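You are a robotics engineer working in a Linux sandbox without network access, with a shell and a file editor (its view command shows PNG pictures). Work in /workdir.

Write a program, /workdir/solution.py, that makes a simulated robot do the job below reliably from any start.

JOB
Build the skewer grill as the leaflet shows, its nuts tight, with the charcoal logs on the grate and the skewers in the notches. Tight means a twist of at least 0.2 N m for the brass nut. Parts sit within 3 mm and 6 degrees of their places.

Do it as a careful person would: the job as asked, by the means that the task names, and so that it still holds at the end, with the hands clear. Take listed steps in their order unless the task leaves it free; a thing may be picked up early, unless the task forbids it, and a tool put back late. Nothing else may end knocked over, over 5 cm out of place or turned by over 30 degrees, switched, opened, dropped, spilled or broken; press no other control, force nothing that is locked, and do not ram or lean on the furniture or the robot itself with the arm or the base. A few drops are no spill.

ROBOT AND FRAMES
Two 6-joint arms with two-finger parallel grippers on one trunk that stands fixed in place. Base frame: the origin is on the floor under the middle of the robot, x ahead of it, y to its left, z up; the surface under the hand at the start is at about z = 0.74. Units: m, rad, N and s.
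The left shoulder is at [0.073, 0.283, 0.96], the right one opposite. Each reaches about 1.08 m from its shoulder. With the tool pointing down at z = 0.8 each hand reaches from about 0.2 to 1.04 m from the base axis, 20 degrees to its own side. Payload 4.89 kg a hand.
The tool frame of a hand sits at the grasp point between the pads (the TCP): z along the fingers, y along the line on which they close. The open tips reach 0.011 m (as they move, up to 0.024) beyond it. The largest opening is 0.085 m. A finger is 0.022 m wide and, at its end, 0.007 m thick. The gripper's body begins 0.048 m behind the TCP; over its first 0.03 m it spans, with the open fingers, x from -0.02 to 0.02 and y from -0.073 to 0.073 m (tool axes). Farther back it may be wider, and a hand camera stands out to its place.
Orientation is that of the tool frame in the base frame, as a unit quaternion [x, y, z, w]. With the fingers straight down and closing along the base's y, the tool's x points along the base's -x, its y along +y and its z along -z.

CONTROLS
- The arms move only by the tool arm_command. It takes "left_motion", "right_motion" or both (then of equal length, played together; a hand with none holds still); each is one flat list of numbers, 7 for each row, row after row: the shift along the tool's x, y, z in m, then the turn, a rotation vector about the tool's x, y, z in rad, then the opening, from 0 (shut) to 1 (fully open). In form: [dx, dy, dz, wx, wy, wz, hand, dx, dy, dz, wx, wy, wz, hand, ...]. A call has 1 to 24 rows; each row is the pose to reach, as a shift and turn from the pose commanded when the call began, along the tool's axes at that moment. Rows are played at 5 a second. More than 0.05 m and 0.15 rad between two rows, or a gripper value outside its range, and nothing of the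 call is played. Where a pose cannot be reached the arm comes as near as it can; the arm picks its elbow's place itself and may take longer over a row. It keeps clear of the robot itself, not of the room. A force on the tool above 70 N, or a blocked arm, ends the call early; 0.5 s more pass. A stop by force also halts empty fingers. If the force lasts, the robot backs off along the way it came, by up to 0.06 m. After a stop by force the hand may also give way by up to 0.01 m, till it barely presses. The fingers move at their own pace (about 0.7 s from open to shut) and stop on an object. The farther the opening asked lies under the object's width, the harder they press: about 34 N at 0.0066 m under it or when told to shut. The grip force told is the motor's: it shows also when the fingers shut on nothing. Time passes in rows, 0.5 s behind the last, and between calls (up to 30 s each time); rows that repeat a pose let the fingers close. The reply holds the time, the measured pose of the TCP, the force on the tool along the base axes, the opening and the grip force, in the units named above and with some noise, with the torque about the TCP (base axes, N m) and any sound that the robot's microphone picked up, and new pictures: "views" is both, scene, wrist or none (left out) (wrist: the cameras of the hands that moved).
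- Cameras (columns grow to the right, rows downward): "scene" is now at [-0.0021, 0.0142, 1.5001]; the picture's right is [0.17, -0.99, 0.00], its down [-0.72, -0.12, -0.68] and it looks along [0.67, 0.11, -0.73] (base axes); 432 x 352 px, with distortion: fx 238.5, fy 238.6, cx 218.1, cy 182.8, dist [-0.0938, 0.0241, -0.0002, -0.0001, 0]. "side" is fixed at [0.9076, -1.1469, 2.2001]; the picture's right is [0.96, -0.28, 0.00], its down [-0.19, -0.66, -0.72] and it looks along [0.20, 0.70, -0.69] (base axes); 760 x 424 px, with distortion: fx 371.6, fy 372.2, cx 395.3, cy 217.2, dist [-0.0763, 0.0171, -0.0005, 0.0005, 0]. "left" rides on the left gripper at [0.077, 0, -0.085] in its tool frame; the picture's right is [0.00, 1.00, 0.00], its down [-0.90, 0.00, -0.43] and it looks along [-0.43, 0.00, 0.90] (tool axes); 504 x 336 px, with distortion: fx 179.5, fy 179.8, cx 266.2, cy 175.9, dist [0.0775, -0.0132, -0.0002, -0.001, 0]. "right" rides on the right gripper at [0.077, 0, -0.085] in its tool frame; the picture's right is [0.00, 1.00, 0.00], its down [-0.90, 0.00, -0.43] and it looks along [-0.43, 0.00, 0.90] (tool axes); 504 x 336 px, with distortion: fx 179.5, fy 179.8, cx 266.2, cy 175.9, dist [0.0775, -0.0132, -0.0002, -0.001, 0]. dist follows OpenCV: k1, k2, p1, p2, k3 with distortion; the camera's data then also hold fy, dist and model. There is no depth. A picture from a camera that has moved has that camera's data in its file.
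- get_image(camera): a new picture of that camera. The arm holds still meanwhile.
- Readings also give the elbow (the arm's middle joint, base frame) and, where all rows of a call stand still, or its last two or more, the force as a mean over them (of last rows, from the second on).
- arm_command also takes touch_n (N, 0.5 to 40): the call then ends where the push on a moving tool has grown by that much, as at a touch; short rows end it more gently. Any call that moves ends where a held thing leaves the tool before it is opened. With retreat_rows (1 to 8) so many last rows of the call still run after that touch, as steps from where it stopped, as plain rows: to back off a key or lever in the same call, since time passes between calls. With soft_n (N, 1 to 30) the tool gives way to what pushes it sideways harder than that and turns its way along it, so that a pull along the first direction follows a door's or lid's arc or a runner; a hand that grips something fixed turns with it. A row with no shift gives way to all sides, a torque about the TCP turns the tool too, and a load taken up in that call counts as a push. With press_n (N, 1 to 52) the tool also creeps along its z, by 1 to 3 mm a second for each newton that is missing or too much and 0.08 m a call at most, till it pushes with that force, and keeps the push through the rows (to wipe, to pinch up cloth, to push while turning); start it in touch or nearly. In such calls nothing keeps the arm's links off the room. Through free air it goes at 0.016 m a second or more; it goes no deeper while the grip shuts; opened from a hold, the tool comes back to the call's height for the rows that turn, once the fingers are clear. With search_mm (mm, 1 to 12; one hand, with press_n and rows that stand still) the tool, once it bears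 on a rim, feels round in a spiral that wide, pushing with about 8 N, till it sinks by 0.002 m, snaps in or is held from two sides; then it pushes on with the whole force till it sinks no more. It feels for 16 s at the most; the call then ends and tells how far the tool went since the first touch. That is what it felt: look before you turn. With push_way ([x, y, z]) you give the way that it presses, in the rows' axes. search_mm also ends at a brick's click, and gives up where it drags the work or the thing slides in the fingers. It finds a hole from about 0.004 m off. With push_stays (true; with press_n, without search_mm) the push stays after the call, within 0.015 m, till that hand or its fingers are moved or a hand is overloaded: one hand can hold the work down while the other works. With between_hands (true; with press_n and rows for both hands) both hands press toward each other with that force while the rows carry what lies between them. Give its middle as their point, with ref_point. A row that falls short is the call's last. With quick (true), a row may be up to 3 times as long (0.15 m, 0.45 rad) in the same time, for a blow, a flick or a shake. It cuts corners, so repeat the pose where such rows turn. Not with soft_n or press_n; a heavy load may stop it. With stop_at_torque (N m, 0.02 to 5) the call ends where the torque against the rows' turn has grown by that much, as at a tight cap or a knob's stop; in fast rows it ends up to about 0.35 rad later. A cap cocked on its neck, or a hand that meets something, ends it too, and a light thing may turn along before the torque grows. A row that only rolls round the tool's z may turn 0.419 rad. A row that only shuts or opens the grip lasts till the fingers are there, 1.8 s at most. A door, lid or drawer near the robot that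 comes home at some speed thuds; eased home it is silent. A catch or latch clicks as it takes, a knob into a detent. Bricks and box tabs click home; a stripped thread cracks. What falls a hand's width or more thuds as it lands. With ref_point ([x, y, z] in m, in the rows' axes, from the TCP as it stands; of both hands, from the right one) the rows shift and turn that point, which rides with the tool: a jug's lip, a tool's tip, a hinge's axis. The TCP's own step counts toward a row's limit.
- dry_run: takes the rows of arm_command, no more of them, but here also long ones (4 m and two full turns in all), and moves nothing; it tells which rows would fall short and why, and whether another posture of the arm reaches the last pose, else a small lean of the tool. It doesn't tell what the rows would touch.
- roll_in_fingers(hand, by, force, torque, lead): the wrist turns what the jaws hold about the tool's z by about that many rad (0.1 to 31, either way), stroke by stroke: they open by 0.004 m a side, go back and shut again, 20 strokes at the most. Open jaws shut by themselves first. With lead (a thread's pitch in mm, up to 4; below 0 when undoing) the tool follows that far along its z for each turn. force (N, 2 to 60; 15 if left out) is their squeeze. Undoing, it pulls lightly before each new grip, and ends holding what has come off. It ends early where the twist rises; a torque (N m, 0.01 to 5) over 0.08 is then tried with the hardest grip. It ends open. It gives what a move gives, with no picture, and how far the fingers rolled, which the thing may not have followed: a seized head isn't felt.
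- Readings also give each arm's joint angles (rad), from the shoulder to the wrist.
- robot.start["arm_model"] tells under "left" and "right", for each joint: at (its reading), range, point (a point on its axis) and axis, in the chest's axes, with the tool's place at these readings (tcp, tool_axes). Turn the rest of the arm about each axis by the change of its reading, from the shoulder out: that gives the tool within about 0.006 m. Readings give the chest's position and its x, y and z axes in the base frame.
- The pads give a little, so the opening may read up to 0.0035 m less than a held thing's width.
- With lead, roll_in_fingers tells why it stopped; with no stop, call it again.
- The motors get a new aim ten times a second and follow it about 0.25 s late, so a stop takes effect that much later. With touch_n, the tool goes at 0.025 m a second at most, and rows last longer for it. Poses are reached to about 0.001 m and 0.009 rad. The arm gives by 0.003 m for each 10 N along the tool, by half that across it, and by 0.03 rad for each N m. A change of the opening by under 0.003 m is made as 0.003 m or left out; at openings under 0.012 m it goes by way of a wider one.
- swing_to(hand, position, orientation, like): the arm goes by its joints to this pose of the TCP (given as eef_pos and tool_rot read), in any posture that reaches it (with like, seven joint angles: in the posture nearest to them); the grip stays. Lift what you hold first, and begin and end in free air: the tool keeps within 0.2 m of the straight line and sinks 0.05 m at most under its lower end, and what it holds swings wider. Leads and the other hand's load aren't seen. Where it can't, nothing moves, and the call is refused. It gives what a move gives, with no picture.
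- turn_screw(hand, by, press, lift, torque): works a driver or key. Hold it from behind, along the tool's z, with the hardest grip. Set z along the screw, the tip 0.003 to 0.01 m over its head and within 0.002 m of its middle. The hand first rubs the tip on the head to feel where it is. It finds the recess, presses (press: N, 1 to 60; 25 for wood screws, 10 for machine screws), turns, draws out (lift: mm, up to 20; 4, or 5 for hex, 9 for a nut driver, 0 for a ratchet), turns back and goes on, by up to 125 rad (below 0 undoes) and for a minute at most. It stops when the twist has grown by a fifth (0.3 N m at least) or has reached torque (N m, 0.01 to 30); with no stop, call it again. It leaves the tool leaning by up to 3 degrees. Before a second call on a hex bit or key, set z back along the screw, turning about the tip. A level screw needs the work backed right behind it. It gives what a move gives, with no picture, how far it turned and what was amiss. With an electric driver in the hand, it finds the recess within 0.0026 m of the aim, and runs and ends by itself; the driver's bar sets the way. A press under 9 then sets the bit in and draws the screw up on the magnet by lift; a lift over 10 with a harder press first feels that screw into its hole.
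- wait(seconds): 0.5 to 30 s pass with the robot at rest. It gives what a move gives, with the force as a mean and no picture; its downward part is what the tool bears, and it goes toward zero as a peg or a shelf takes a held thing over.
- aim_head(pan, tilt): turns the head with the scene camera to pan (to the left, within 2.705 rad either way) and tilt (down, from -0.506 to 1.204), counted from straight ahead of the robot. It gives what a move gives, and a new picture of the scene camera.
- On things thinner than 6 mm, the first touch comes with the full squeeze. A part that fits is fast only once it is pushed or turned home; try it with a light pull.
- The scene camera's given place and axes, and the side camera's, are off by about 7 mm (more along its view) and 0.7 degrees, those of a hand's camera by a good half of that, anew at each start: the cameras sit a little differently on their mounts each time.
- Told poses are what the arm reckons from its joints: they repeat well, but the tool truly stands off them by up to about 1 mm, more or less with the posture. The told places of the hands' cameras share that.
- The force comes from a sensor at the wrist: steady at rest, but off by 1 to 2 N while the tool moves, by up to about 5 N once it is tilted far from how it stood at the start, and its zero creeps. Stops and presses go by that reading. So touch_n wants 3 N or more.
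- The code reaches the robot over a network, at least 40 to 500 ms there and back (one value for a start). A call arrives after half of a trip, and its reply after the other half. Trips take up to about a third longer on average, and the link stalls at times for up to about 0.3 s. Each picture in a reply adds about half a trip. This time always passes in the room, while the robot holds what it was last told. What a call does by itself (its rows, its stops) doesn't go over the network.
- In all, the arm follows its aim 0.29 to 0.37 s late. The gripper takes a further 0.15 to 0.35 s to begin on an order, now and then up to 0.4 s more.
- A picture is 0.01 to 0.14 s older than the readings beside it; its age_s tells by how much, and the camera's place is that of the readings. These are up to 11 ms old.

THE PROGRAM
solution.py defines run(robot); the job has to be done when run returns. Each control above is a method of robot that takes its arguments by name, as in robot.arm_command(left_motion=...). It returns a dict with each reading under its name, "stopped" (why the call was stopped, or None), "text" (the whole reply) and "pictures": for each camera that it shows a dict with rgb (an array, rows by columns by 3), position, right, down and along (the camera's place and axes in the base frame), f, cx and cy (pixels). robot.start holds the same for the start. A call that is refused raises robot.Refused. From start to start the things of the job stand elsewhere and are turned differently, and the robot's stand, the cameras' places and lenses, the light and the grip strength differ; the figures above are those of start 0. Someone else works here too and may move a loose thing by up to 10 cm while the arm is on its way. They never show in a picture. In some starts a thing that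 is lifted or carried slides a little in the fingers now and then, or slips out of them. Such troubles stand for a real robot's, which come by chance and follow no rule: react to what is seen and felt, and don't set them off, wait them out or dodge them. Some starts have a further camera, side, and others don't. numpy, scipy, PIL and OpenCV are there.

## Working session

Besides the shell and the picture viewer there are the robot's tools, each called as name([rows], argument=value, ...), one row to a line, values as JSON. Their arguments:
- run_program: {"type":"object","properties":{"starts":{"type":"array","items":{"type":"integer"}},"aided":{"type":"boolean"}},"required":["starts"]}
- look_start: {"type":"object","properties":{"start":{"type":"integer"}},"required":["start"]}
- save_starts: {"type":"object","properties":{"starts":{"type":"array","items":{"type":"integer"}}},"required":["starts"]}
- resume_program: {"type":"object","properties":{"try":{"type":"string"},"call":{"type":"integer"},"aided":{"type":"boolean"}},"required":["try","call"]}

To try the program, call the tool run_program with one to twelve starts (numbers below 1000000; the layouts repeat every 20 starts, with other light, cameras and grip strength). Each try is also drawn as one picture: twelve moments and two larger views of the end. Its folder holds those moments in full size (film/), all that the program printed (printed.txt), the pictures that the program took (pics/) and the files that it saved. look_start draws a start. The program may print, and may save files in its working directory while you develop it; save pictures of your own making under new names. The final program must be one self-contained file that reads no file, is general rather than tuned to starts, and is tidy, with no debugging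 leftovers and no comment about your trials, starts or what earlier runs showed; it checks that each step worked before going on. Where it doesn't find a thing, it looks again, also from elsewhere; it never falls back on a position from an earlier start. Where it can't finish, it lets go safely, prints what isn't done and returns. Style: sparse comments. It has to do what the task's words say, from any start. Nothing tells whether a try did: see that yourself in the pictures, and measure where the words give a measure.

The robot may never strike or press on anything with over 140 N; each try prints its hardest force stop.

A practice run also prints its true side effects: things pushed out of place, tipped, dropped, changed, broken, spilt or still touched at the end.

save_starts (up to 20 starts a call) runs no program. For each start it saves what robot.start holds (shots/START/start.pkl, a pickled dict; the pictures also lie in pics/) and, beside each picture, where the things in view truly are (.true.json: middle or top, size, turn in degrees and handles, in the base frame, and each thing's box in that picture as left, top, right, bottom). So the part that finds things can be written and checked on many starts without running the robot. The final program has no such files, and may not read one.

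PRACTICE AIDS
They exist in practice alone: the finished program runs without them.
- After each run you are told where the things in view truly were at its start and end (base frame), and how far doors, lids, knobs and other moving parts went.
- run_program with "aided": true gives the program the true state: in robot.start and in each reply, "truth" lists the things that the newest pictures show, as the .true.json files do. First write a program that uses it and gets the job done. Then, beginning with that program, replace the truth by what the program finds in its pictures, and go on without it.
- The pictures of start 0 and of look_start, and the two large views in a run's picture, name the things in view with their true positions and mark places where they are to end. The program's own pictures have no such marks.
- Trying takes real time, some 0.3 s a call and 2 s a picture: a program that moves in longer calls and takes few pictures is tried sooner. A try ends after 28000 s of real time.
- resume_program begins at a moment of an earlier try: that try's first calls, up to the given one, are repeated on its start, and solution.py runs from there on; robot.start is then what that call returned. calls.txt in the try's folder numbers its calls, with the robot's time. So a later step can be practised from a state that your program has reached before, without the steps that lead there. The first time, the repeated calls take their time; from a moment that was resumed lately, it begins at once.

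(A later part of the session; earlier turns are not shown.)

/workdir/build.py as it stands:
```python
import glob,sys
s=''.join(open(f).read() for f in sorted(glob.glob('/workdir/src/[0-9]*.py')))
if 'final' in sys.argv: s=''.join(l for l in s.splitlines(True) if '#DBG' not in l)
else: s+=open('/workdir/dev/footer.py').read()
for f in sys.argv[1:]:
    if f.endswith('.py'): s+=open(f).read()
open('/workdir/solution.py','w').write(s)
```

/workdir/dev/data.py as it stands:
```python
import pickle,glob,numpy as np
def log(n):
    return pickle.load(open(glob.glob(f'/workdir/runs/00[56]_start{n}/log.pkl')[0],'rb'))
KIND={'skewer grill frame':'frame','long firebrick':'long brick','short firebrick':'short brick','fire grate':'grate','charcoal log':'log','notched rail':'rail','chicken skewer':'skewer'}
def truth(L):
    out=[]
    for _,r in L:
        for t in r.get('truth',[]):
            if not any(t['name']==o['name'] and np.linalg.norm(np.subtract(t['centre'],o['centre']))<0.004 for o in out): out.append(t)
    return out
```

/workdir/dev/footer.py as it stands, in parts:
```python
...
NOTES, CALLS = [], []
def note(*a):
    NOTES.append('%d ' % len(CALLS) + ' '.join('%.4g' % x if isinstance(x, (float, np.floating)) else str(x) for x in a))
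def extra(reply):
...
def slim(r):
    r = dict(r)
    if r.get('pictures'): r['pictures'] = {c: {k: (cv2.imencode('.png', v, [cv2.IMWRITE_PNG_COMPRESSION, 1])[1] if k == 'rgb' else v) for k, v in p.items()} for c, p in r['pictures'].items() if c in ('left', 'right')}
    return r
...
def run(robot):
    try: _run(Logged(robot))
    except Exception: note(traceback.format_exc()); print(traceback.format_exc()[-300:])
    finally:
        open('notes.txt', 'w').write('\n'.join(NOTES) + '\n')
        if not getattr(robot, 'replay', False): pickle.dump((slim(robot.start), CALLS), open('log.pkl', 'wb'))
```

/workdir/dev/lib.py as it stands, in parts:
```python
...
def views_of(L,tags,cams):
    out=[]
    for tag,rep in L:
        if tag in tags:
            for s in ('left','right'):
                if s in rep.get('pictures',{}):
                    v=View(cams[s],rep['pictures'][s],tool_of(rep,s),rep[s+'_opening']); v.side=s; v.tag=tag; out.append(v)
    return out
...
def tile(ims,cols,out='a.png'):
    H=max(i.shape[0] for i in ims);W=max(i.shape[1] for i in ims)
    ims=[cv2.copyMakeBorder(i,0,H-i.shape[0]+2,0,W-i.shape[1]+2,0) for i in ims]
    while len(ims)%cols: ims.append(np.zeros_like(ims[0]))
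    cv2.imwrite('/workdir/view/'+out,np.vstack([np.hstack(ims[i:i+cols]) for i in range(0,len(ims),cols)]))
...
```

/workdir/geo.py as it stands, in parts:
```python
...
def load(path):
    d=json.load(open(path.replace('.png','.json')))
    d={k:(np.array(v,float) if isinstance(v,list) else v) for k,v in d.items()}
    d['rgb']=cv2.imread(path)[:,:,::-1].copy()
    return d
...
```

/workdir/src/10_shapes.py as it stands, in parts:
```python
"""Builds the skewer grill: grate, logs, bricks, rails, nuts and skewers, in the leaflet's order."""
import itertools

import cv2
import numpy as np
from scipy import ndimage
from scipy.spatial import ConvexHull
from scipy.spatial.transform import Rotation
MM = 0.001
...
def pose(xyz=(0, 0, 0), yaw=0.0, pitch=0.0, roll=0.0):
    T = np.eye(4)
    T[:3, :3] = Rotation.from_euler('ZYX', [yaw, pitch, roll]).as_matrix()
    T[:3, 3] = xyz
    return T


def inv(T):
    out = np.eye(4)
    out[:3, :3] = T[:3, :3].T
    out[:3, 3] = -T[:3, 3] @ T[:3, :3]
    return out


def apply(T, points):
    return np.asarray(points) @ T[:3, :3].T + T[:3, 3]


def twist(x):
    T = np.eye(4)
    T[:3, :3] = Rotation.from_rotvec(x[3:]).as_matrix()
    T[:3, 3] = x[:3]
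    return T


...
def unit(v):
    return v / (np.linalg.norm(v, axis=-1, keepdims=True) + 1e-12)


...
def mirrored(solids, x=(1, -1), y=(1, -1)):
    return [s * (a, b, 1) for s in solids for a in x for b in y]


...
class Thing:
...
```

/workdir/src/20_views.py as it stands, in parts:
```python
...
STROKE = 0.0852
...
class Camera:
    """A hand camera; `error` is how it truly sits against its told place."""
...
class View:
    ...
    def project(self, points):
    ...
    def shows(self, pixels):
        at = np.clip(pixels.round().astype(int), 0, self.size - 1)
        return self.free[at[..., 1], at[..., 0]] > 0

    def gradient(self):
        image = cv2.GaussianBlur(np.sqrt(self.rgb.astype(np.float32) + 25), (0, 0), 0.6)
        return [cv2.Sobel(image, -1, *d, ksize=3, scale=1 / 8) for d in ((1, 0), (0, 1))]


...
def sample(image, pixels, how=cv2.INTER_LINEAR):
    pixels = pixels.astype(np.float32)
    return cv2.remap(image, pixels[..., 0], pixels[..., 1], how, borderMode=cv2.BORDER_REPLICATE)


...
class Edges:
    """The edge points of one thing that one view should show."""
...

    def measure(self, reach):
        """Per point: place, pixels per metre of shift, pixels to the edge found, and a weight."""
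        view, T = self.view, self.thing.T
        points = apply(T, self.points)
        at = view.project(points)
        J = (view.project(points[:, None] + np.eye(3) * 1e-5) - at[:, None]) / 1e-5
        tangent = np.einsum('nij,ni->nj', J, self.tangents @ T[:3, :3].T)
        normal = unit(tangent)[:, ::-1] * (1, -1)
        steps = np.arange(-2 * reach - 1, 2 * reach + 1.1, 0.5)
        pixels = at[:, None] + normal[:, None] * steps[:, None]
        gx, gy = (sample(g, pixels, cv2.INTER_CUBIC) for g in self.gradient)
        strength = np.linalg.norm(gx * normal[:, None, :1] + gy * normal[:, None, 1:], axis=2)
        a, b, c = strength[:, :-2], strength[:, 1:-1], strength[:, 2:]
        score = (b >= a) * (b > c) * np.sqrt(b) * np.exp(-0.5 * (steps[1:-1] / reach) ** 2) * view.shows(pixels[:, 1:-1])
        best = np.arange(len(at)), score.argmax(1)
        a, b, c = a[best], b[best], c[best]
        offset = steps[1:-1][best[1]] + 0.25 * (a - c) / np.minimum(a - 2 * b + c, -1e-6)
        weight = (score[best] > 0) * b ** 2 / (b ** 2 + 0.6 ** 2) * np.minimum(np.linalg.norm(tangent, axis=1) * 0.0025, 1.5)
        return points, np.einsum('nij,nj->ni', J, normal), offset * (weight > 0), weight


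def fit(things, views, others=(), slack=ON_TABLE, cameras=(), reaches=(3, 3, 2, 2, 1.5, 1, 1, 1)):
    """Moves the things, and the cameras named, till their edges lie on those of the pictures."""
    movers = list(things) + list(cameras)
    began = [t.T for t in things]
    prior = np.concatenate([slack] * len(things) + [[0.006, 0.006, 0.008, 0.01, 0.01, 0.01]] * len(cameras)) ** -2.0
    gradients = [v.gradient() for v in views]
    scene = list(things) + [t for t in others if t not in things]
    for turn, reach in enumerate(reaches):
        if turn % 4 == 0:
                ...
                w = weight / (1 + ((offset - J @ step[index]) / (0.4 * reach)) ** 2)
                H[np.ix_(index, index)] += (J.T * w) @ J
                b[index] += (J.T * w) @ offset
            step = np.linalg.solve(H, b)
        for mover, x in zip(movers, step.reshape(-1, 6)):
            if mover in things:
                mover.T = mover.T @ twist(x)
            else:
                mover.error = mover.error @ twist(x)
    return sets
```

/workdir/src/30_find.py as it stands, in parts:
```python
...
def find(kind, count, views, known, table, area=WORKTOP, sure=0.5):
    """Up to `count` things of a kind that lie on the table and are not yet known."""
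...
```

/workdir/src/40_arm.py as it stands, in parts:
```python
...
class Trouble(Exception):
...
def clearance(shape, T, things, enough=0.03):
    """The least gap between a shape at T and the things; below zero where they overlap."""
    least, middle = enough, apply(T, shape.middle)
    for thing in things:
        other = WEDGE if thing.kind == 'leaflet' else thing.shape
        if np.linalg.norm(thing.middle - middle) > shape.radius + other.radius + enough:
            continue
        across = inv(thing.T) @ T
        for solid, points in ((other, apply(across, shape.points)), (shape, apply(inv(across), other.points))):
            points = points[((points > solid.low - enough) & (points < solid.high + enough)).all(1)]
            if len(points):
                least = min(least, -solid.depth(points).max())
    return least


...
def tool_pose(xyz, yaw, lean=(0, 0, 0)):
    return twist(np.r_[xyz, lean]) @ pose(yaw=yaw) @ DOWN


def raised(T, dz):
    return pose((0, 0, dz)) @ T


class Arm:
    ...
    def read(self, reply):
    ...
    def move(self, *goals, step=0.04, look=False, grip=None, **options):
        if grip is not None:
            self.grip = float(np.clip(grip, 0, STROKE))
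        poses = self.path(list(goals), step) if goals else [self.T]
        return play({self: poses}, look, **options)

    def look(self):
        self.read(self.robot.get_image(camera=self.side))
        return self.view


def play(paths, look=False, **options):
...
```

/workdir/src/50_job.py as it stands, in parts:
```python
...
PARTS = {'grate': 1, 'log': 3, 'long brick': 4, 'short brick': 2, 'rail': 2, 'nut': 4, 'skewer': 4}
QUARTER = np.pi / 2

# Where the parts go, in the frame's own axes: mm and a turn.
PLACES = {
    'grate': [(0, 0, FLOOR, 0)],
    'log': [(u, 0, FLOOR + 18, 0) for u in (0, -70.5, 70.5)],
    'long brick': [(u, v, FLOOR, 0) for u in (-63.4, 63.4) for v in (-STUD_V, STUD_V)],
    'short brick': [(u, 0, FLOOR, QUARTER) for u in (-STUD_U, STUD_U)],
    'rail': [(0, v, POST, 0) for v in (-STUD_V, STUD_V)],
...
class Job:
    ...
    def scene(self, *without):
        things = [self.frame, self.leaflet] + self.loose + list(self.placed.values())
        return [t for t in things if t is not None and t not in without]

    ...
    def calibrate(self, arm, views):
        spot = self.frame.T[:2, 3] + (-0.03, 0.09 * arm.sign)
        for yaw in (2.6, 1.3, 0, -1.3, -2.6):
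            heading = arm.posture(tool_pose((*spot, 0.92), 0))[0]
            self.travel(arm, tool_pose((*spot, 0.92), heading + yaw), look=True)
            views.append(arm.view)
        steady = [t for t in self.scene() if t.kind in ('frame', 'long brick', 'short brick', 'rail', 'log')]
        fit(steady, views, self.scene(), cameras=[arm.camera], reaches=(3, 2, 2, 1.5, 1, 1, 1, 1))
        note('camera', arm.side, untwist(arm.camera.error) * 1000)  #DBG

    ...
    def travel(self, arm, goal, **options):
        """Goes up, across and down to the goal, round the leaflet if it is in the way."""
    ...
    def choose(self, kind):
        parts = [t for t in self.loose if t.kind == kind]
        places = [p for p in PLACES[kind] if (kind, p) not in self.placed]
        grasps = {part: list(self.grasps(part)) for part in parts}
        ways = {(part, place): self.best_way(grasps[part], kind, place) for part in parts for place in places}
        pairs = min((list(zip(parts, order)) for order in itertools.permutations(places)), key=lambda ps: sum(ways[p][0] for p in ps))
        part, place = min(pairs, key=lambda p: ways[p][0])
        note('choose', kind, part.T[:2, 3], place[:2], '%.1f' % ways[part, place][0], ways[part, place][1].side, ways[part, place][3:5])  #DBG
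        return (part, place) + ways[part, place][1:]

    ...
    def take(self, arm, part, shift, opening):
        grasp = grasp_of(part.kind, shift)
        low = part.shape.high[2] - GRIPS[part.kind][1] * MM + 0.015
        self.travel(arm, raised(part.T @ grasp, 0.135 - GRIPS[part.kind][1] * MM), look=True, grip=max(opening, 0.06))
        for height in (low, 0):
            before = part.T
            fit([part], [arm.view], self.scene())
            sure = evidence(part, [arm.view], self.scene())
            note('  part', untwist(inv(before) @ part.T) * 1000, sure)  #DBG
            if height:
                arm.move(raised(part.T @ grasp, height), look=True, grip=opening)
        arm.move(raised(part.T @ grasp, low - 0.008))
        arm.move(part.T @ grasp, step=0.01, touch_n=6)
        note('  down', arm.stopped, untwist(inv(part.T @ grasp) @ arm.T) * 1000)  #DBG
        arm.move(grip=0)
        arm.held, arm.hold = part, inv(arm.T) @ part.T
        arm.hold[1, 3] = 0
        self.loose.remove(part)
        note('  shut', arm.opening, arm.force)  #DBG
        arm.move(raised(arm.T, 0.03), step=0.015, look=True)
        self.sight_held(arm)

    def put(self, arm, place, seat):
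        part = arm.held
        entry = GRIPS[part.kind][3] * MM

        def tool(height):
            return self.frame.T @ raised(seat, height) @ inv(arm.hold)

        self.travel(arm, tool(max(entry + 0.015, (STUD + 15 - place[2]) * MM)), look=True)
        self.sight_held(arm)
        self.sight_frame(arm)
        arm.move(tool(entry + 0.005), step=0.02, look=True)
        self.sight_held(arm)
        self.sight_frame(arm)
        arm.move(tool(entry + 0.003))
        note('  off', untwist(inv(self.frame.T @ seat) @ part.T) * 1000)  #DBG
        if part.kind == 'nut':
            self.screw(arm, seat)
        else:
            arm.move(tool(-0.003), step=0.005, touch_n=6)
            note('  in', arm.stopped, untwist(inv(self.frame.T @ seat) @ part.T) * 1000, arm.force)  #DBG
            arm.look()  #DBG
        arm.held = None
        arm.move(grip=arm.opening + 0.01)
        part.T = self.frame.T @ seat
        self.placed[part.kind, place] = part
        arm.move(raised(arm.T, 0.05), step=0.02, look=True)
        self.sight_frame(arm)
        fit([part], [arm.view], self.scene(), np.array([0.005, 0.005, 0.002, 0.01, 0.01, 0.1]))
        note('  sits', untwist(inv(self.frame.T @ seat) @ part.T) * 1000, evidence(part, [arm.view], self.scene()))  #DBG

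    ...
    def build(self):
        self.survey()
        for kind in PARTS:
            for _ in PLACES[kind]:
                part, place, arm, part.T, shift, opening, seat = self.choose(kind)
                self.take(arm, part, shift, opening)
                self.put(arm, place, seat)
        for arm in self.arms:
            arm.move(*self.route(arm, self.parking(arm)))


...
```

View /workdir/view/a.png

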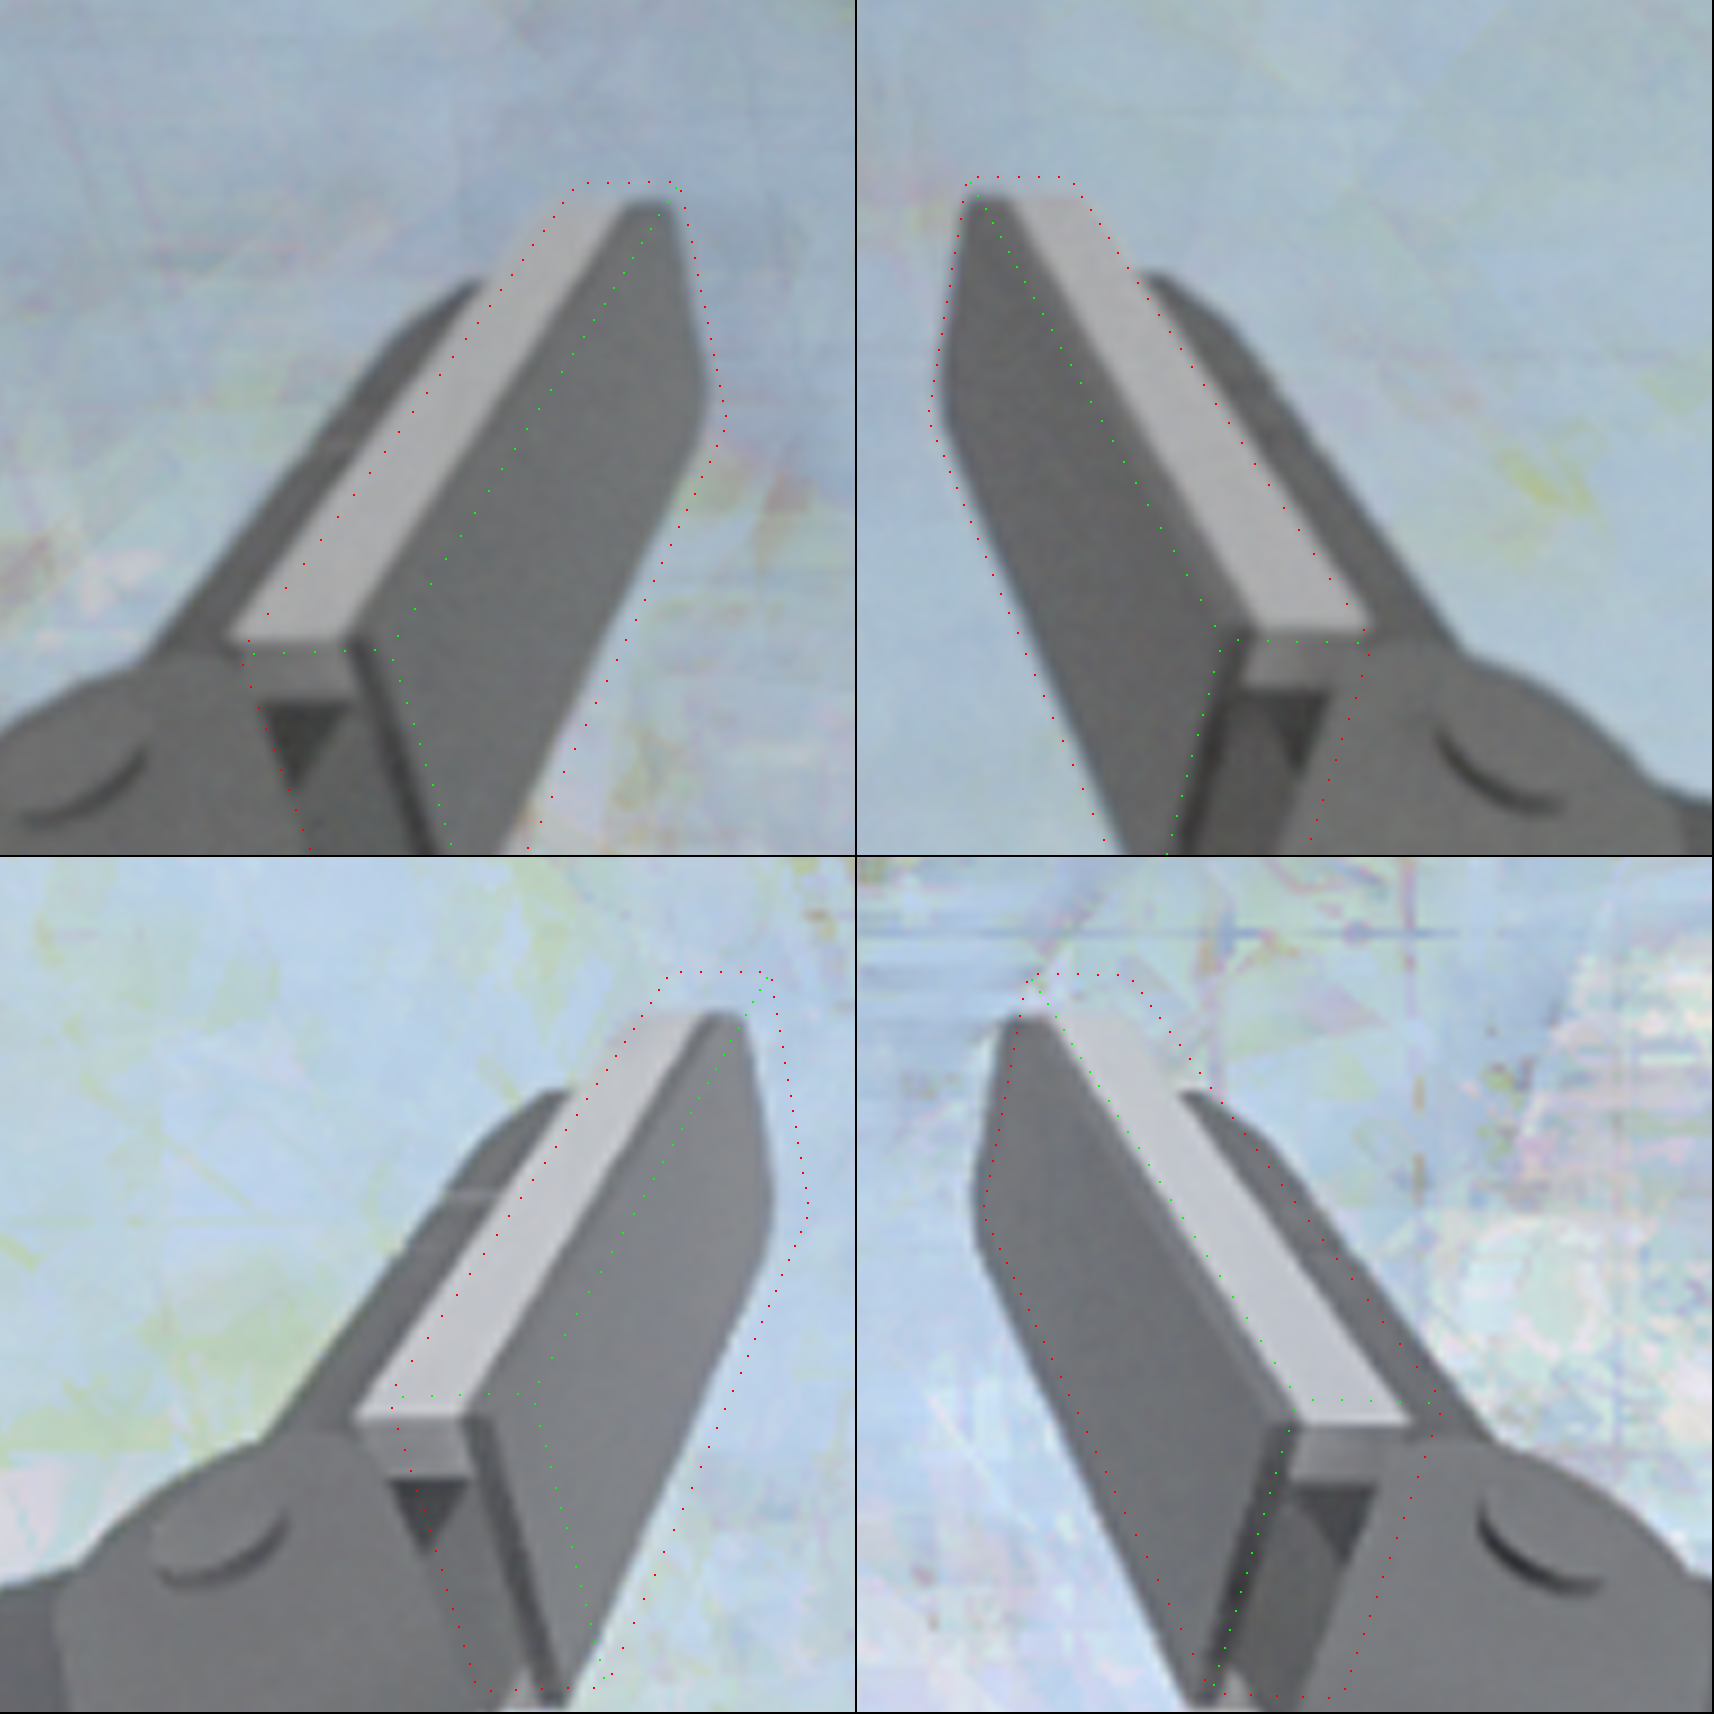

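```bash
cd /workdir/dev && cat > t11.py <<'EOF'
from lib import *
import pickle
from scipy.optimize import least_squares
def segs(p):
    h,tip=42.6,11.0
    return [((11,h+p[0],tip-36),(11,h+p[0],tip-3)),((11,h+p[1],tip-35),(11,h+p[1],tip-9)),((11,h+2.5,tip-p[2]),(11,h+6.5,tip-p[2])),
            ((-8,h+p[3],tip),(8,h+p[3],tip)),((-11,h+p[4],tip-30),(-11,h+p[4],tip-4)),((11,h+0.8,tip-p[5]),(11,h+1.5,tip-p[5]))]
def pts(p):
    P=[];D=[];I=[]
    for i,(a,b) in enumerate(segs(p)):
        for s in(1,-1):
            a2,b2=np.multiply(a,(1,s,1))*MM,np.multiply(b,(1,s,1))*MM
            for t in np.linspace(0,1,8 if i!=5 else 2): P.append(a2+t*(b2-a2)); D.append(unit(b2-a2)); I.append(i)
    return np.array(P),np.array(D),np.array(I)
p0=np.array([1.3,7.6,37.5,0,0,0.]); obs=[]
for n in range(20):
    L=log(n); cams={'left':Camera(),'right':Camera()}; F=pickle.load(open(f'fit{n}.pkl','rb'))
    for c,e in zip(cams.values(),F[0]): c.error=e
    for side in cams:
        class R: start=L[0][1]
        arm=Arm(R,side)
        V=[v for v in views_of(L,['survey','frame','part'],cams) if v.side==side]
        v=V[0]; v.rgb=np.median([u.rgb for u in V],axis=0).astype(np.uint8); v.free[:]=1; v.told=arm.mount
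        P,D,I=pts(p0); g=v.gradient(); nn=unit(v.project(P+D*1e-4)-v.project(P))[:,::-1]*(1,-1)
        G=np.stack(np.meshgrid(*[np.arange(-5,5.1,.5)]*3),-1).reshape(-1,3)*MM
        uv=v.project(P[None]+G[:,None]); s=np.sqrt(np.linalg.norm(sample(g[0],uv)*nn[:,:1]+sample(g[1],uv)*nn[:,1:],axis=2)).mean(1)
        d=G[s.argmax()]
        e=Edges.__new__(Edges); e.thing=Thing('nut',pose(d)); e.view=v; e.gradient=g; e.points=P; e.tangents=D
        _,J,off,w=e.measure(1.5); obs.append((J,off,w,d))
def res(x):
    dP=pts(x[:6])[0]-pts(p0)[0]; return np.concatenate([(off-(J*(dP+t*MM)).sum(1))*np.sqrt(w) for (J,off,w,d),t in zip(obs,x[6:].reshape(-1,3))]+[(x[3:4])*30])
r=least_squares(res,np.r_[p0,np.zeros(120)],loss='cauchy',f_scale=0.3)
D=r.x[6:].reshape(-1,3)+np.array([o[3] for o in obs])/MM
print(r.x[:6],np.median(abs(r.fun)),D.mean(0),D.std(0)); print(D[:12].ravel())
E=r.fun[:-1].reshape(40,-1); print([ (np.median(E[:,I==i]).round(2),np.median(abs(E[:,I==i])).round(2)) for i in range(6)])
EOF
python3 t11.py
```

```text
[ 1.29  6.54 37.41 -0.    0.07  0.47] 0.13091860464118552 [ 0.42  0.23 -0.9 ] [0.76 1.07 0.5 ]
[ 1.89 -0.16 -1.08  1.6   1.42 -0.84  0.62 -0.63 -1.28  1.05 -0.38 -0.27  0.66  0.53 -0.62 -0.53  1.35 -1.23 -0.09  1.35 -0.66 -0.38  0.91 -1.88 -0.2   0.93 -0.5  -0.4
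 -0.33 -0.36  0.55  1.46 -1.7   1.17  2.51 -1.67]
[(np.float64(0.02), np.float64(0.14)), (np.float64(-0.0), np.float64(0.07)), (np.float64(-0.07), np.float64(0.2)), (np.float64(0.01), np.float64(0.15)), (np.float64(-0.01), np.float64(0.09)), (np.float64(0.05), np.float64(0.56))]
```

```bash
cd /workdir && python3 - <<'EOF'
s=open('src/20_views.py').read()
old=s[s.index("    def measure(self, reach):"):s.index("def fit(things")]
new='''    def measure(self, reach):
        T = self.thing.T
        return nearest_edges(self.view, self.gradient, apply(T, self.points), self.tangents @ T[:3, :3].T, reach)


def nearest_edges(view, gradient, points, tangents, reach):
    """Per point: its place, pixels per metre of shift, pixels to the edge found, and a weight."""
    at = view.project(points)
    J = (view.project(points[:, None] + np.eye(3) * 1e-5) - at[:, None]) / 1e-5
    tangent = np.einsum('nij,ni->nj', J, tangents)
    normal = unit(tangent)[:, ::-1] * (1, -1)
    steps = np.arange(-2 * reach - 1, 2 * reach + 1.1, 0.5)
    pixels = at[:, None] + normal[:, None] * steps[:, None]
    strength = across(gradient, pixels, normal[:, None])
    a, b, c = strength[:, :-2], strength[:, 1:-1], strength[:, 2:]
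    score = (b >= a) * (b > c) * np.sqrt(b) * np.exp(-0.5 * (steps[1:-1] / reach) ** 2) * view.shows(pixels[:, 1:-1])
    best = np.arange(len(at)), score.argmax(1)
    a, b, c = a[best], b[best], c[best]
    offset = steps[1:-1][best[1]] + 0.25 * (a - c) / np.minimum(a - 2 * b + c, -1e-6)
    weight = (score[best] > 0) * b ** 2 / (b ** 2 + 0.6 ** 2) * np.minimum(np.linalg.norm(tangent, axis=1) * 0.0025, 1.5)
    return points, np.einsum('nij,nj->ni', J, normal), offset * (weight > 0), weight


def across(gradient, pixels, normal):
    gx, gy = (sample(g, pixels, cv2.INTER_CUBIC) for g in gradient)
    return np.linalg.norm(gx * normal[..., :1] + gy * normal[..., 1:], axis=-1)


'''
s=s.replace(old,new)
s=s.replace("""                mover.error = mover.error @ twist(x)
    return sets
""","""                mover.error = mover.error @ twist(x)


# Edges of an open finger's pad that the hand camera sees, in the tool frame.
PAD_EDGES = [((11, 43.9, -25.5), (11, 43.9, 7.5)), ((11, 49.15, -24.5), (11, 49.15, 1.5)), ((11, 45, -26.9), (11, 48.3, -26.9)),
             ((-8, 42.6, 10.5), (8, 42.6, 10.5)), ((-11, 42.65, -19.5), (-11, 42.65, 6.5))]


def centre_on_pads(views):
    \"\"\"Shifts a camera so that the open fingers lie where its pictures show them.\"\"\"
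    view = copy.copy(views[0])
    view.rgb, view.free = np.median([v.rgb for v in views], axis=0), np.ones_like(view.free)
    ends = apply(view.tool, np.vstack(mirrored([np.array(PAD_EDGES) * MM], x=(1,))))
    points = np.linspace(ends[:, 0], ends[:, 1], 8).reshape(-1, 3)
    tangents = np.tile(unit(ends[:, 1] - ends[:, 0]), (8, 1))
    gradient = view.gradient()
    normal = unit(view.project(points + 1e-4 * tangents) - view.project(points))[:, ::-1] * (1, -1)
    shifts = np.mgrid[-12:13, -12:13, -12:13].reshape(3, -1).T * 0.5 * MM
    shift = shifts[np.sqrt(across(gradient, view.project(points + shifts[:, None]), normal)).mean(1).argmax()]
    for _ in range(4):
        _, J, offset, weight = nearest_edges(view, gradient, points + shift, tangents, 1.5)
        weighted = J.T * weight / (1 + (offset / 0.5) ** 2)
        shift = shift + np.linalg.solve(weighted @ J + 1e4 * np.eye(3), weighted @ offset)
    view.camera.error = view.camera.error @ pose(-shift @ view.T[:3, :3])
""")
open('src/20_views.py','w').write(s)
s=open('src/10_shapes.py').read()
s=s.replace("import itertools\n","import copy\nimport itertools\n").replace("from scipy import ndimage\n","")
open('src/10_shapes.py','w').write(s)
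s=open('src/40_arm.py').read()
s=s.replace("""
    def look(self):
        self.read(self.robot.get_image(camera=self.side))
        return self.view
""","")
s=s.replace("        across = inv(thing.T) @ T\n","        between = inv(thing.T) @ T\n").replace("apply(across, shape.points)","apply(between, shape.points)").replace("inv(across)","inv(between)")
open('src/40_arm.py','w').write(s)
s=open('src/50_job.py').read()
s=s.replace("arm.look()","arm.move(look=True)")
s=s.replace("""        note('camera', arm.side""","""        centre_on_pads(views)
        note('camera', arm.side""")
s=s.replace("""            if height:
                arm.move(raised""","""            if (sure or 0) < 0.45:
                raise Trouble('moved')
            if height:
                arm.move(raised""")
s=s.replace("""        for kind in PARTS:
            for _ in PLACES[kind]:
                part, place, arm, part.T, shift, opening, seat = self.choose(kind)
                self.take(arm, part, shift, opening)
                self.put(arm, place, seat)
""","""        for kind in KINDS:
            for attempt in range(len(PLACES[kind]) + 1):
                if all((kind, p) in self.placed for p in PLACES[kind]):
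                    break
                part, place, arm, part.T, shift, opening, seat = self.choose(kind)
                try:
                    self.take(arm, part, shift, opening)
                    self.put(arm, place, seat)
                except Trouble as e:
                    note('TROUBLE', e)
                    arm.held = None
                    arm.move(raised(arm.T, 0.02), grip=STROKE, look=True)
                    views = []
                    spot = part.T[:2, 3].copy()
                    self.loose = [t for t in self.loose if t is not part]
                    for yaw in (-1.5, 0, 1.5):
                        self.travel(arm, tool_pose((spot[0] - 0.05, spot[1], 1.0), yaw), look=True)
                        views.append(arm.view)
                    new = find(kind, 1, views, self.scene(), self.table, (spot[0] - 0.3, spot[0] + 0.3, spot[1] - 0.3, spot[1] + 0.3), 0.4)
                    note('refound', [(t.T[:3, 3], t.score) for t in new])
                    if not new:
                        return
                    self.loose += new
""")
s=s.replace("QUARTER = np.pi / 2\n","KINDS = list(PARTS)\nQUARTER = np.pi / 2\n")
open('src/50_job.py','w').write(s)
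s=open('dev/footer.py').read()
s=s.replace("""{k: (cv2.imencode('.png', v, [cv2.IMWRITE_PNG_COMPRESSION, 1])[1] if k == 'rgb' else v) for k, v in p.items()}""","""{k: v for k, v in p.items() if k != 'rgb'}""")
s=s.replace("if not getattr(robot, 'replay', False): pickle","if 'REPLAY' not in globals(): pickle")
s=s.replace("print(traceback.format_exc()[-300:])","print(traceback.format_exc()[-120:])")
s=s.replace("""    NOTES.append('%d ' % len(CALLS) + ' '.join('%.4g' % x if isinstance(x, (float, np.floating)) else str(x) for x in a))""",
"""    s = '%d ' % len(CALLS) + ' '.join('%.3g' % x if isinstance(x, (float, np.floating)) else ' '.join('%.1f' % y for y in x).join('[]') if isinstance(x, np.ndarray) and x.ndim == 1 else str(x) for x in a)
    NOTES.append(s.replace("the force on the tool changed by as much as was asked; the commanded pose now lies on the row's line, as far along as the tool got", 'TOUCH').replace('stopped in row', 'row'))""")
open('dev/footer.py','w').write(s)
EOF
sed -i "s/note('choose', kind, part.T\[:2, 3\]/note('choose', kind, part.T[:2, 3] * 1000/" src/50_job.py
cat > dev/x1.py <<'EOF'
_b = Job.build
def build(self):
    global KINDS
    KINDS = ['rail', 'nut', 'skewer'] if self.robot.start['left_eef_pos'][0] > 0.5 else ['grate', 'log', 'long brick', 'short brick']
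    _b(self)
Job.build = build
EOF
python3 -c "
import pickle,glob
for n in range(8): print(n,pickle.load(open(f'shots/{n}/start.pkl','rb'))['left_eef_pos'])"; python3 build.py dev/x1.py; python3 -c "import solution"
```

```text
0 [0.5049, 0.3287, 1.0197]
1 [0.6551, 0.4367, 1.094]
2 [0.5185, 0.214, 1.1202]
3 [0.556, 0.2654, 1.041]
4 [0.5081, 0.2371, 1.1021]
5 [0.5896, 0.2798, 1.0754]
6 [0.5001, 0.2535, 1.0993]
7 [0.6076, 0.4511, 1.0234]
```

```bash
cd /workdir; sed -i 's/\[0\] > 0.5 else/[0] < 0.52 else/' dev/x1.py; python3 build.py dev/x1.py
```

```text
(no output)
```

run_program(starts=[0,2,3,5], aided=true)

```text
start 0: the program ran to its end; ended at 1251 s after 189 calls; force stops 0; side effects: none; picture: runs/008_start0/film.png
truly, at the start (base frame, m): skewer grill frame middle [0.811, 0.079, 0.793], turned 90.0 degrees; long firebrick middle [0.542, 0.346, 0.77], turned 80.0 degrees; long firebrick middle [0.602, 0.462, 0.77], turned 91.0 degrees; long firebrick middle [0.664, 0.363, 0.77], turned 67.0 degrees; long firebrick middle [0.828, 0.353, 0.77], turned -136.0 degrees; short firebrick middle [0.543, 0.581, 0.77], turned 92.0 degrees; short firebrick middle [0.786, 0.584, 0.77], turned 78.0 degrees; fire grate middle [0.689, -0.155, 0.749], turned -3.0 degrees; charcoal log middle [0.696, 0.473, 0.754], turned 90.0 degrees; charcoal log middle [0.753, 0.471, 0.754], turned -32.0 degrees; charcoal log middle [0.934, 0.337, 0.754], turned -35.0 degrees; notched rail middle [0.516, 0.091, 0.751], turned -88.0 degrees; notched rail middle [0.565, 0.084, 0.751], turned -89.0 degrees; chicken skewer middle [0.734, -0.244, 0.759], turned -93.0 degrees; chicken skewer middle [0.731, -0.295, 0.759], turned -92.0 degrees; chicken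 skewer middle [0.728, -0.346, 0.759], turned -95.0 degrees
truly, at the end (base frame, m): skewer grill frame middle [0.81, 0.078, 0.793], turned 90.0 degrees; long firebrick middle [0.542, 0.346, 0.77], turned 80.0 degrees; long firebrick middle [0.602, 0.462, 0.77], turned 91.0 degrees; long firebrick middle [0.664, 0.363, 0.77], turned 67.0 degrees; long firebrick middle [0.828, 0.353, 0.77], turned -136.0 degrees; short firebrick middle [0.543, 0.581, 0.77], turned 92.0 degrees; short firebrick middle [0.786, 0.584, 0.77], turned 78.0 degrees; fire grate middle [0.689, -0.155, 0.749], turned -3.0 degrees; charcoal log middle [0.696, 0.473, 0.754], turned 90.0 degrees; charcoal log middle [0.753, 0.471, 0.754], turned -32.0 degrees; charcoal log middle [0.934, 0.337, 0.754], turned -35.0 degrees; notched rail middle [0.752, 0.08, 0.84], turned -90.0 degrees; notched rail middle [0.87, 0.078, 0.849], turned -89.0 degrees; chicken skewer middle [0.8, 0.149, 0.844], turned 90.0 degrees; chicken skewer middle [0.809, 0.01, 0.849], turned -94.0 degrees; chicken skewer middle [0.812, 0.103, 0.846], turned 97.0 degrees

start 2: the program ran to its end; ended at 770 s after 172 calls; force stops 0; side effects: sg skewer2 broken; sg skewer3 broken; picture: runs/008_start2/film.png
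truly, at the start (base frame, m): skewer grill frame middle [0.71, -0.06, 0.793], turned -90.0 degrees; long firebrick middle [0.475, 0.393, 0.77], turned 109.0 degrees; long firebrick middle [0.874, 0.126, 0.77], turned -41.0 degrees; long firebrick middle [0.649, 0.204, 0.77], turned -116.0 degrees; long firebrick middle [0.741, 0.165, 0.77], turned 95.0 degrees; short firebrick middle [0.56, 0.211, 0.77], turned 103.0 degrees; short firebrick middle [0.641, 0.417, 0.77], turned 48.0 degrees; fire grate middle [0.642, -0.277, 0.749], turned -4.0 degrees; charcoal log middle [0.637, 0.309, 0.754], turned 87.0 degrees; charcoal log middle [0.797, 0.232, 0.754], turned -53.0 degrees; charcoal log middle [0.845, 0.346, 0.754], turned -22.0 degrees; notched rail middle [0.47, -0.096, 0.751], turned -88.0 degrees; notched rail middle [0.535, -0.066, 0.751], turned -90.0 degrees; chicken skewer middle [0.698, -0.409, 0.759], turned -114.0 degrees; chicken skewer middle [0.677, -0.455, 0.759], turned -112.0 degrees; chicken skewer middle [0.657, -0.502, 0.759], turned -116.0 degrees
truly, at the end (base frame, m): skewer grill frame middle [0.709, -0.06, 0.793], turned -90.0 degrees; long firebrick middle [0.475, 0.393, 0.77], turned 109.0 degrees; long firebrick middle [0.874, 0.126, 0.77], turned -41.0 degrees; long firebrick middle [0.649, 0.204, 0.77], turned -116.0 degrees; long firebrick middle [0.741, 0.165, 0.77], turned 95.0 degrees; short firebrick middle [0.56, 0.211, 0.77], turned 103.0 degrees; short firebrick middle [0.641, 0.417, 0.77], turned 48.0 degrees; fire grate middle [0.642, -0.277, 0.749], turned -4.0 degrees; charcoal log middle [0.637, 0.309, 0.754], turned 87.0 degrees; charcoal log middle [0.797, 0.232, 0.754], turned -53.0 degrees; charcoal log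 middle [0.845, 0.346, 0.754], turned -22.0 degrees; notched rail middle [0.768, -0.059, 0.84], turned -90.0 degrees; notched rail middle [0.652, -0.059, 0.84], turned -90.0 degrees; chicken skewer middle [0.71, -0.129, 0.842], turned -90.0 degrees; chicken skewer middle [0.711, -0.081, 0.842], turned -90.0 degrees; chicken skewer middle [0.71, 0.009, 0.842], turned -90.0 degrees

start 3: the program ran to its end; ended at 302 s after 119 calls; force stops 0; side effects: none; picture: runs/008_start3/film.png
truly, at the start (base frame, m): skewer grill frame middle [0.653, -0.021, 0.793], turned -84.0 degrees; long firebrick middle [0.469, 0.319, 0.77], turned 65.0 degrees; long firebrick middle [0.563, 0.208, 0.77], turned -30.0 degrees; long firebrick middle [0.91, 0.281, 0.77], turned 103.0 degrees; long firebrick middle [0.797, 0.227, 0.77], turned 11.0 degrees; short firebrick middle [0.627, 0.304, 0.77], turned 3.0 degrees; short firebrick middle [0.605, 0.464, 0.77], turned -108.0 degrees; fire grate middle [0.582, -0.224, 0.749], turned 2.0 degrees; charcoal log middle [0.545, 0.409, 0.754], turned 82.0 degrees; charcoal log middle [0.663, 0.364, 0.754], turned -47.0 degrees; charcoal log middle [0.786, 0.316, 0.754], turned -81.0 degrees; notched rail middle [0.407, -0.003, 0.751], turned 85.0 degrees; notched rail middle [0.463, 0.089, 0.751], turned -90.0 degrees; chicken skewer middle [0.649, -0.332, 0.759], turned -77.0 degrees; chicken skewer middle [0.661, -0.382, 0.759], turned -75.0 degrees; chicken skewer middle [0.672, -0.431, 0.759], turned -78.0 degrees
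truly, at the end (base frame, m): skewer grill frame middle [0.653, -0.021, 0.793], turned -84.0 degrees; long firebrick middle [0.704, 0.048, 0.799], turned 95.0 degrees; long firebrick middle [0.601, -0.089, 0.799], turned -85.0 degrees; long firebrick middle [0.878, 0.266, 0.749], turned 110.0 degrees; long firebrick middle [0.794, 0.226, 0.77], turned 10.0 degrees; short firebrick middle [0.627, 0.304, 0.77], turned 3.0 degrees; short firebrick middle [0.605, 0.464, 0.77], turned -108.0 degrees; fire grate middle [0.653, -0.021, 0.778], turned 96.0 degrees; charcoal log middle [0.66, -0.092, 0.801], turned 97.0 degrees; charcoal log middle [0.652, -0.021, 0.801], turned -93.0 degrees; charcoal log middle [0.648, 0.049, 0.801], turned -85.0 degrees; notched rail middle [0.407, -0.003, 0.751], turned 85.0 degrees; notched rail middle [0.463, 0.089, 0.751], turned -90.0 degrees; chicken skewer middle [0.649, -0.332, 0.759], turned -77.0 degrees; chicken skewer middle [0.661, -0.382, 0.759], turned -75.0 degrees; chicken skewer middle [0.672, -0.431, 0.759], turned -78.0 degrees

start 5: the program ran to its end; ended at 389 s after 163 calls; force stops 0; side effects: none; picture: runs/008_start5/film.png
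truly, at the start (base frame, m): skewer grill frame middle [0.71, 0.09, 0.793], turned -90.0 degrees; long firebrick middle [0.557, 0.411, 0.77], turned -110.0 degrees; long firebrick middle [0.598, 0.19, 0.77], turned 111.0 degrees; long firebrick middle [0.662, 0.35, 0.77], turned 83.0 degrees; long firebrick middle [0.803, 0.364, 0.77], turned -126.0 degrees; short firebrick middle [0.481, 0.507, 0.77], turned 60.0 degrees; short firebrick middle [0.453, 0.235, 0.77], turned 101.0 degrees; fire grate middle [0.622, -0.125, 0.749], turned -5.0 degrees; charcoal log middle [0.645, 0.471, 0.754], turned 84.0 degrees; charcoal log middle [0.711, 0.507, 0.754], turned -57.0 degrees; charcoal log middle [0.804, 0.487, 0.754], turned -62.0 degrees; notched rail middle [0.5, 0.085, 0.751], turned -91.0 degrees; notched rail middle [0.539, 0.09, 0.751], turned -90.0 degrees; chicken skewer middle [0.622, -0.249, 0.759], turned -71.0 degrees; chicken skewer middle [0.638, -0.297, 0.759], turned -69.0 degrees; chicken skewer middle [0.655, -0.345, 0.759], turned -73.0 degrees
truly, at the end (base frame, m): skewer grill frame middle [0.71, 0.09, 0.793], turned -90.0 degrees; long firebrick middle [0.652, 0.154, 0.799], turned -90.0 degrees; long firebrick middle [0.768, 0.027, 0.799], turned 90.0 degrees; long firebrick middle [0.769, 0.154, 0.799], turned 90.0 degrees; long firebrick middle [0.651, 0.027, 0.799], turned -90.0 degrees; short firebrick middle [0.709, -0.046, 0.799], turned 0.0 degrees; short firebrick middle [0.711, 0.225, 0.799], turned 180.0 degrees; fire grate middle [0.71, 0.09, 0.778], turned 90.0 degrees; charcoal log middle [0.71, 0.16, 0.801], turned -87.0 degrees; charcoal log middle [0.71, 0.018, 0.801], turned 88.0 degrees; charcoal log middle [0.711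, 0.089, 0.801], turned 85.0 degrees; notched rail middle [0.5, 0.085, 0.751], turned -91.0 degrees; notched rail middle [0.539, 0.09, 0.751], turned -90.0 degrees; chicken skewer middle [0.622, -0.249, 0.759], turned -71.0 degrees; chicken skewer middle [0.638, -0.297, 0.759], turned -69.0 degrees; chicken skewer middle [0.655, -0.345, 0.759], turned -73.0 degrees
```

```bash
cd /workdir; grep -v -e '  part' -e '  down' -e '  frame' -e '  held' runs/008_start3/notes.txt | cut -c1-150; grep -e '  in' -e sits -e TROU -e TEXT runs/008_start5/notes.txt | cut -c1-120
```

```text
15 camera left [1.5 -2.3 -3.8 -1.8 -4.1 2.2]
23 camera right [1.2 0.1 0.5 -1.0 -4.6 0.4]
23 choose grate [583.1 -224.2] (0, 0) 0.3 right (-30, 0.0852)
28   shut 0.0581 [-0.5 -1.1 0.9]
32   off [-0.4 0.5 12.3 -0.8 2.6 -0.2]
33   in row 5 (right hand): TOUCH [0.7 -0.6 0.9 -1.0 -0.2 -0.2] [-1.1 -0.5 -1.6]
36   sits [-0.0 0.0 1.4 1.2 3.7 0.3] 0.82
36 choose log [663.2 365.0] (0, 0) 0.5 left (0, 0.062)
42   shut 0.0323 [0.2 0.1 1.3]
46   off [-0.5 0.3 4.9 5.6 1.6 -0.0]
47   in row 3 (left hand): TOUCH [0.8 0.1 1.2 -2.9 2.0 -2.9] [0.1 -0.4 0.3]
50   sits [-0.3 -1.0 1.1 -0.7 1.3 0.6] 0.962
50 choose log [787.4 315.1] (70.5, 0) 0.2 left (0, 0.062)
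55   shut 0.0323 [-0.3 0.4 0.6]
59   off [0.0 0.5 5.0 -4.3 2.8 5.2]
60   in row 3 (left hand): TOUCH [-0.1 0.6 1.3 -0.1 1.2 -0.5] [-0.4 -0.5 1.0]
63   sits [-0.6 1.8 1.6 -1.7 1.2 -2.1] 0.929
63 choose log [548.3 410.6] (-70.5, 0) 28.3 left (0, 0.039)
68   shut 0.0323 [0.3 -0.1 1.3]
72   off [-0.4 0.3 5.5 4.6 1.0 -2.0]
73   in row 3 (left hand): TOUCH [0.7 -0.2 0.9 -3.8 1.4 -4.8] [0.2 1.8 0.7]
76   sits [0.3 -0.1 1.5 -0.9 0.6 -0.8] 0.962
76 choose long brick [564.7 207.7] (-63.4, 58.0) 0.1 left (0, 0.048)
81   shut 0.0179 [-0.3 0.1 0.7]
85   off [-0.5 0.7 65.0 6.3 2.7 -0.3]
86   in row 15 (left hand): TOUCH [-0.1 -0.4 0.1 -2.3 0.3 -0.4] [0.0 -0.2 1.1]
89   sits [0.9 -0.7 -1.7 0.6 -6.8 -1.0] 0.99
89 choose long brick [462.0 325.2] (63.4, -58.0) 0.2 left (0, 0.048)
90 TROUBLE moved
94 refound [(array([0.47, 0.32, 0.74]), np.float64(0.9004329004329005))]
94 choose long brick [468.4 320.1] (63.4, -58.0) 0.2 left (0, 0.048)
100   shut 0.0179 [0.1 -0.1 0.2]
104   off [0.2 0.1 64.5 -1.1 -5.0 1.9]
105   in row 15 (left hand): TOUCH [0.3 0.4 0.6 2.0 0.5 3.4] [-0.1 -0.9 1.0]
108   sits [0.5 -0.0 -1.7 0.3 -7.1 -2.0] 0.99
108 choose long brick [912.2 280.3] (63.4, 58.0) 0.7 left (0, 0.048)
113   shut 0.0179 [-0.1 0.3 1.0]
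115 TEXT heard: thud / row 7 (left hand): the held thing left the tool; the commanded pose is now the measured one
115 TROUBLE the left arm was stopped on its way: row 7 (left hand): the held thing left the tool; the commanded pose is now the measured one
119 refound []
25 TROUBLE moved
39   in row 5 (right hand): TOUCH [0.0 0.2 1.2 2.7 -4.7 -2.9] [-0.2 -0.2 -2.3]
42   sits [-0.0 -0.4 1.2 -1.3 2.6 -3.1] 0.807
53   in row 3 (left hand): TOUCH [-0.2 -0.2 1.0 -5.7 0.9 -0.8] [0.2 -0.5 0.9]
56   sits [2.3 1.3 -1.2 -2.1 1.9 -10.0] 0.921
66   in row 3 (left hand): TOUCH [0.3 -0.1 0.9 0.5 1.7 2.0] [0.5 0.2 0.7]
69   sits [1.4 -0.2 -0.6 -2.6 -1.7 15.9] 0.895
79   in row 2 (left hand): TOUCH [0.1 0.1 1.5 4.3 -0.6 -1.1] [-0.1 -0.1 0.3]
82   sits [0.1 -0.0 0.3 -1.7 1.4 7.2] 0.952
92   in row 15 (left hand): TOUCH [0.6 0.0 0.9 -2.7 0.5 -2.1] [0.1 0.1 -1.4]
95   sits [-0.5 0.4 -0.1 -0.1 3.2 -8.4] 0.99
105   in row 15 (left hand): TOUCH [0.2 0.8 0.8 -2.9 0.8 3.9] [0.4 -0.3 0.3]
108   sits [-0.5 -0.0 -0.6 -0.1 2.2 5.1] 0.98
118   in row 15 (left hand): TOUCH [1.3 0.8 0.9 1.4 0.6 2.4] [0.8 -0.4 0.8]
121   sits [-0.1 0.2 -0.4 -0.1 2.8 3.9] 0.952
131   in row 15 (left hand): TOUCH [-0.5 0.8 0.5 1.1 -1.5 1.4] [0.1 -0.2 0.9]
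134   sits [0.5 0.2 -0.8 -0.1 2.5 -10.8] 0.981
145   in row 15 (left hand): TOUCH [-0.2 -0.0 0.1 -0.4 2.4 6.9] [0.2 0.3 0.6]
148   sits [-2.1 -0.5 0.8 -0.1 2.5 9.4] 0.974
158   in row 15 (left hand): TOUCH [0.4 -0.3 1.1 -3.9 2.3 -0.4] [0.3 -0.5 0.6]
161   sits [0.6 0.2 0.6 -0.1 3.4 -8.1] 0.963
```

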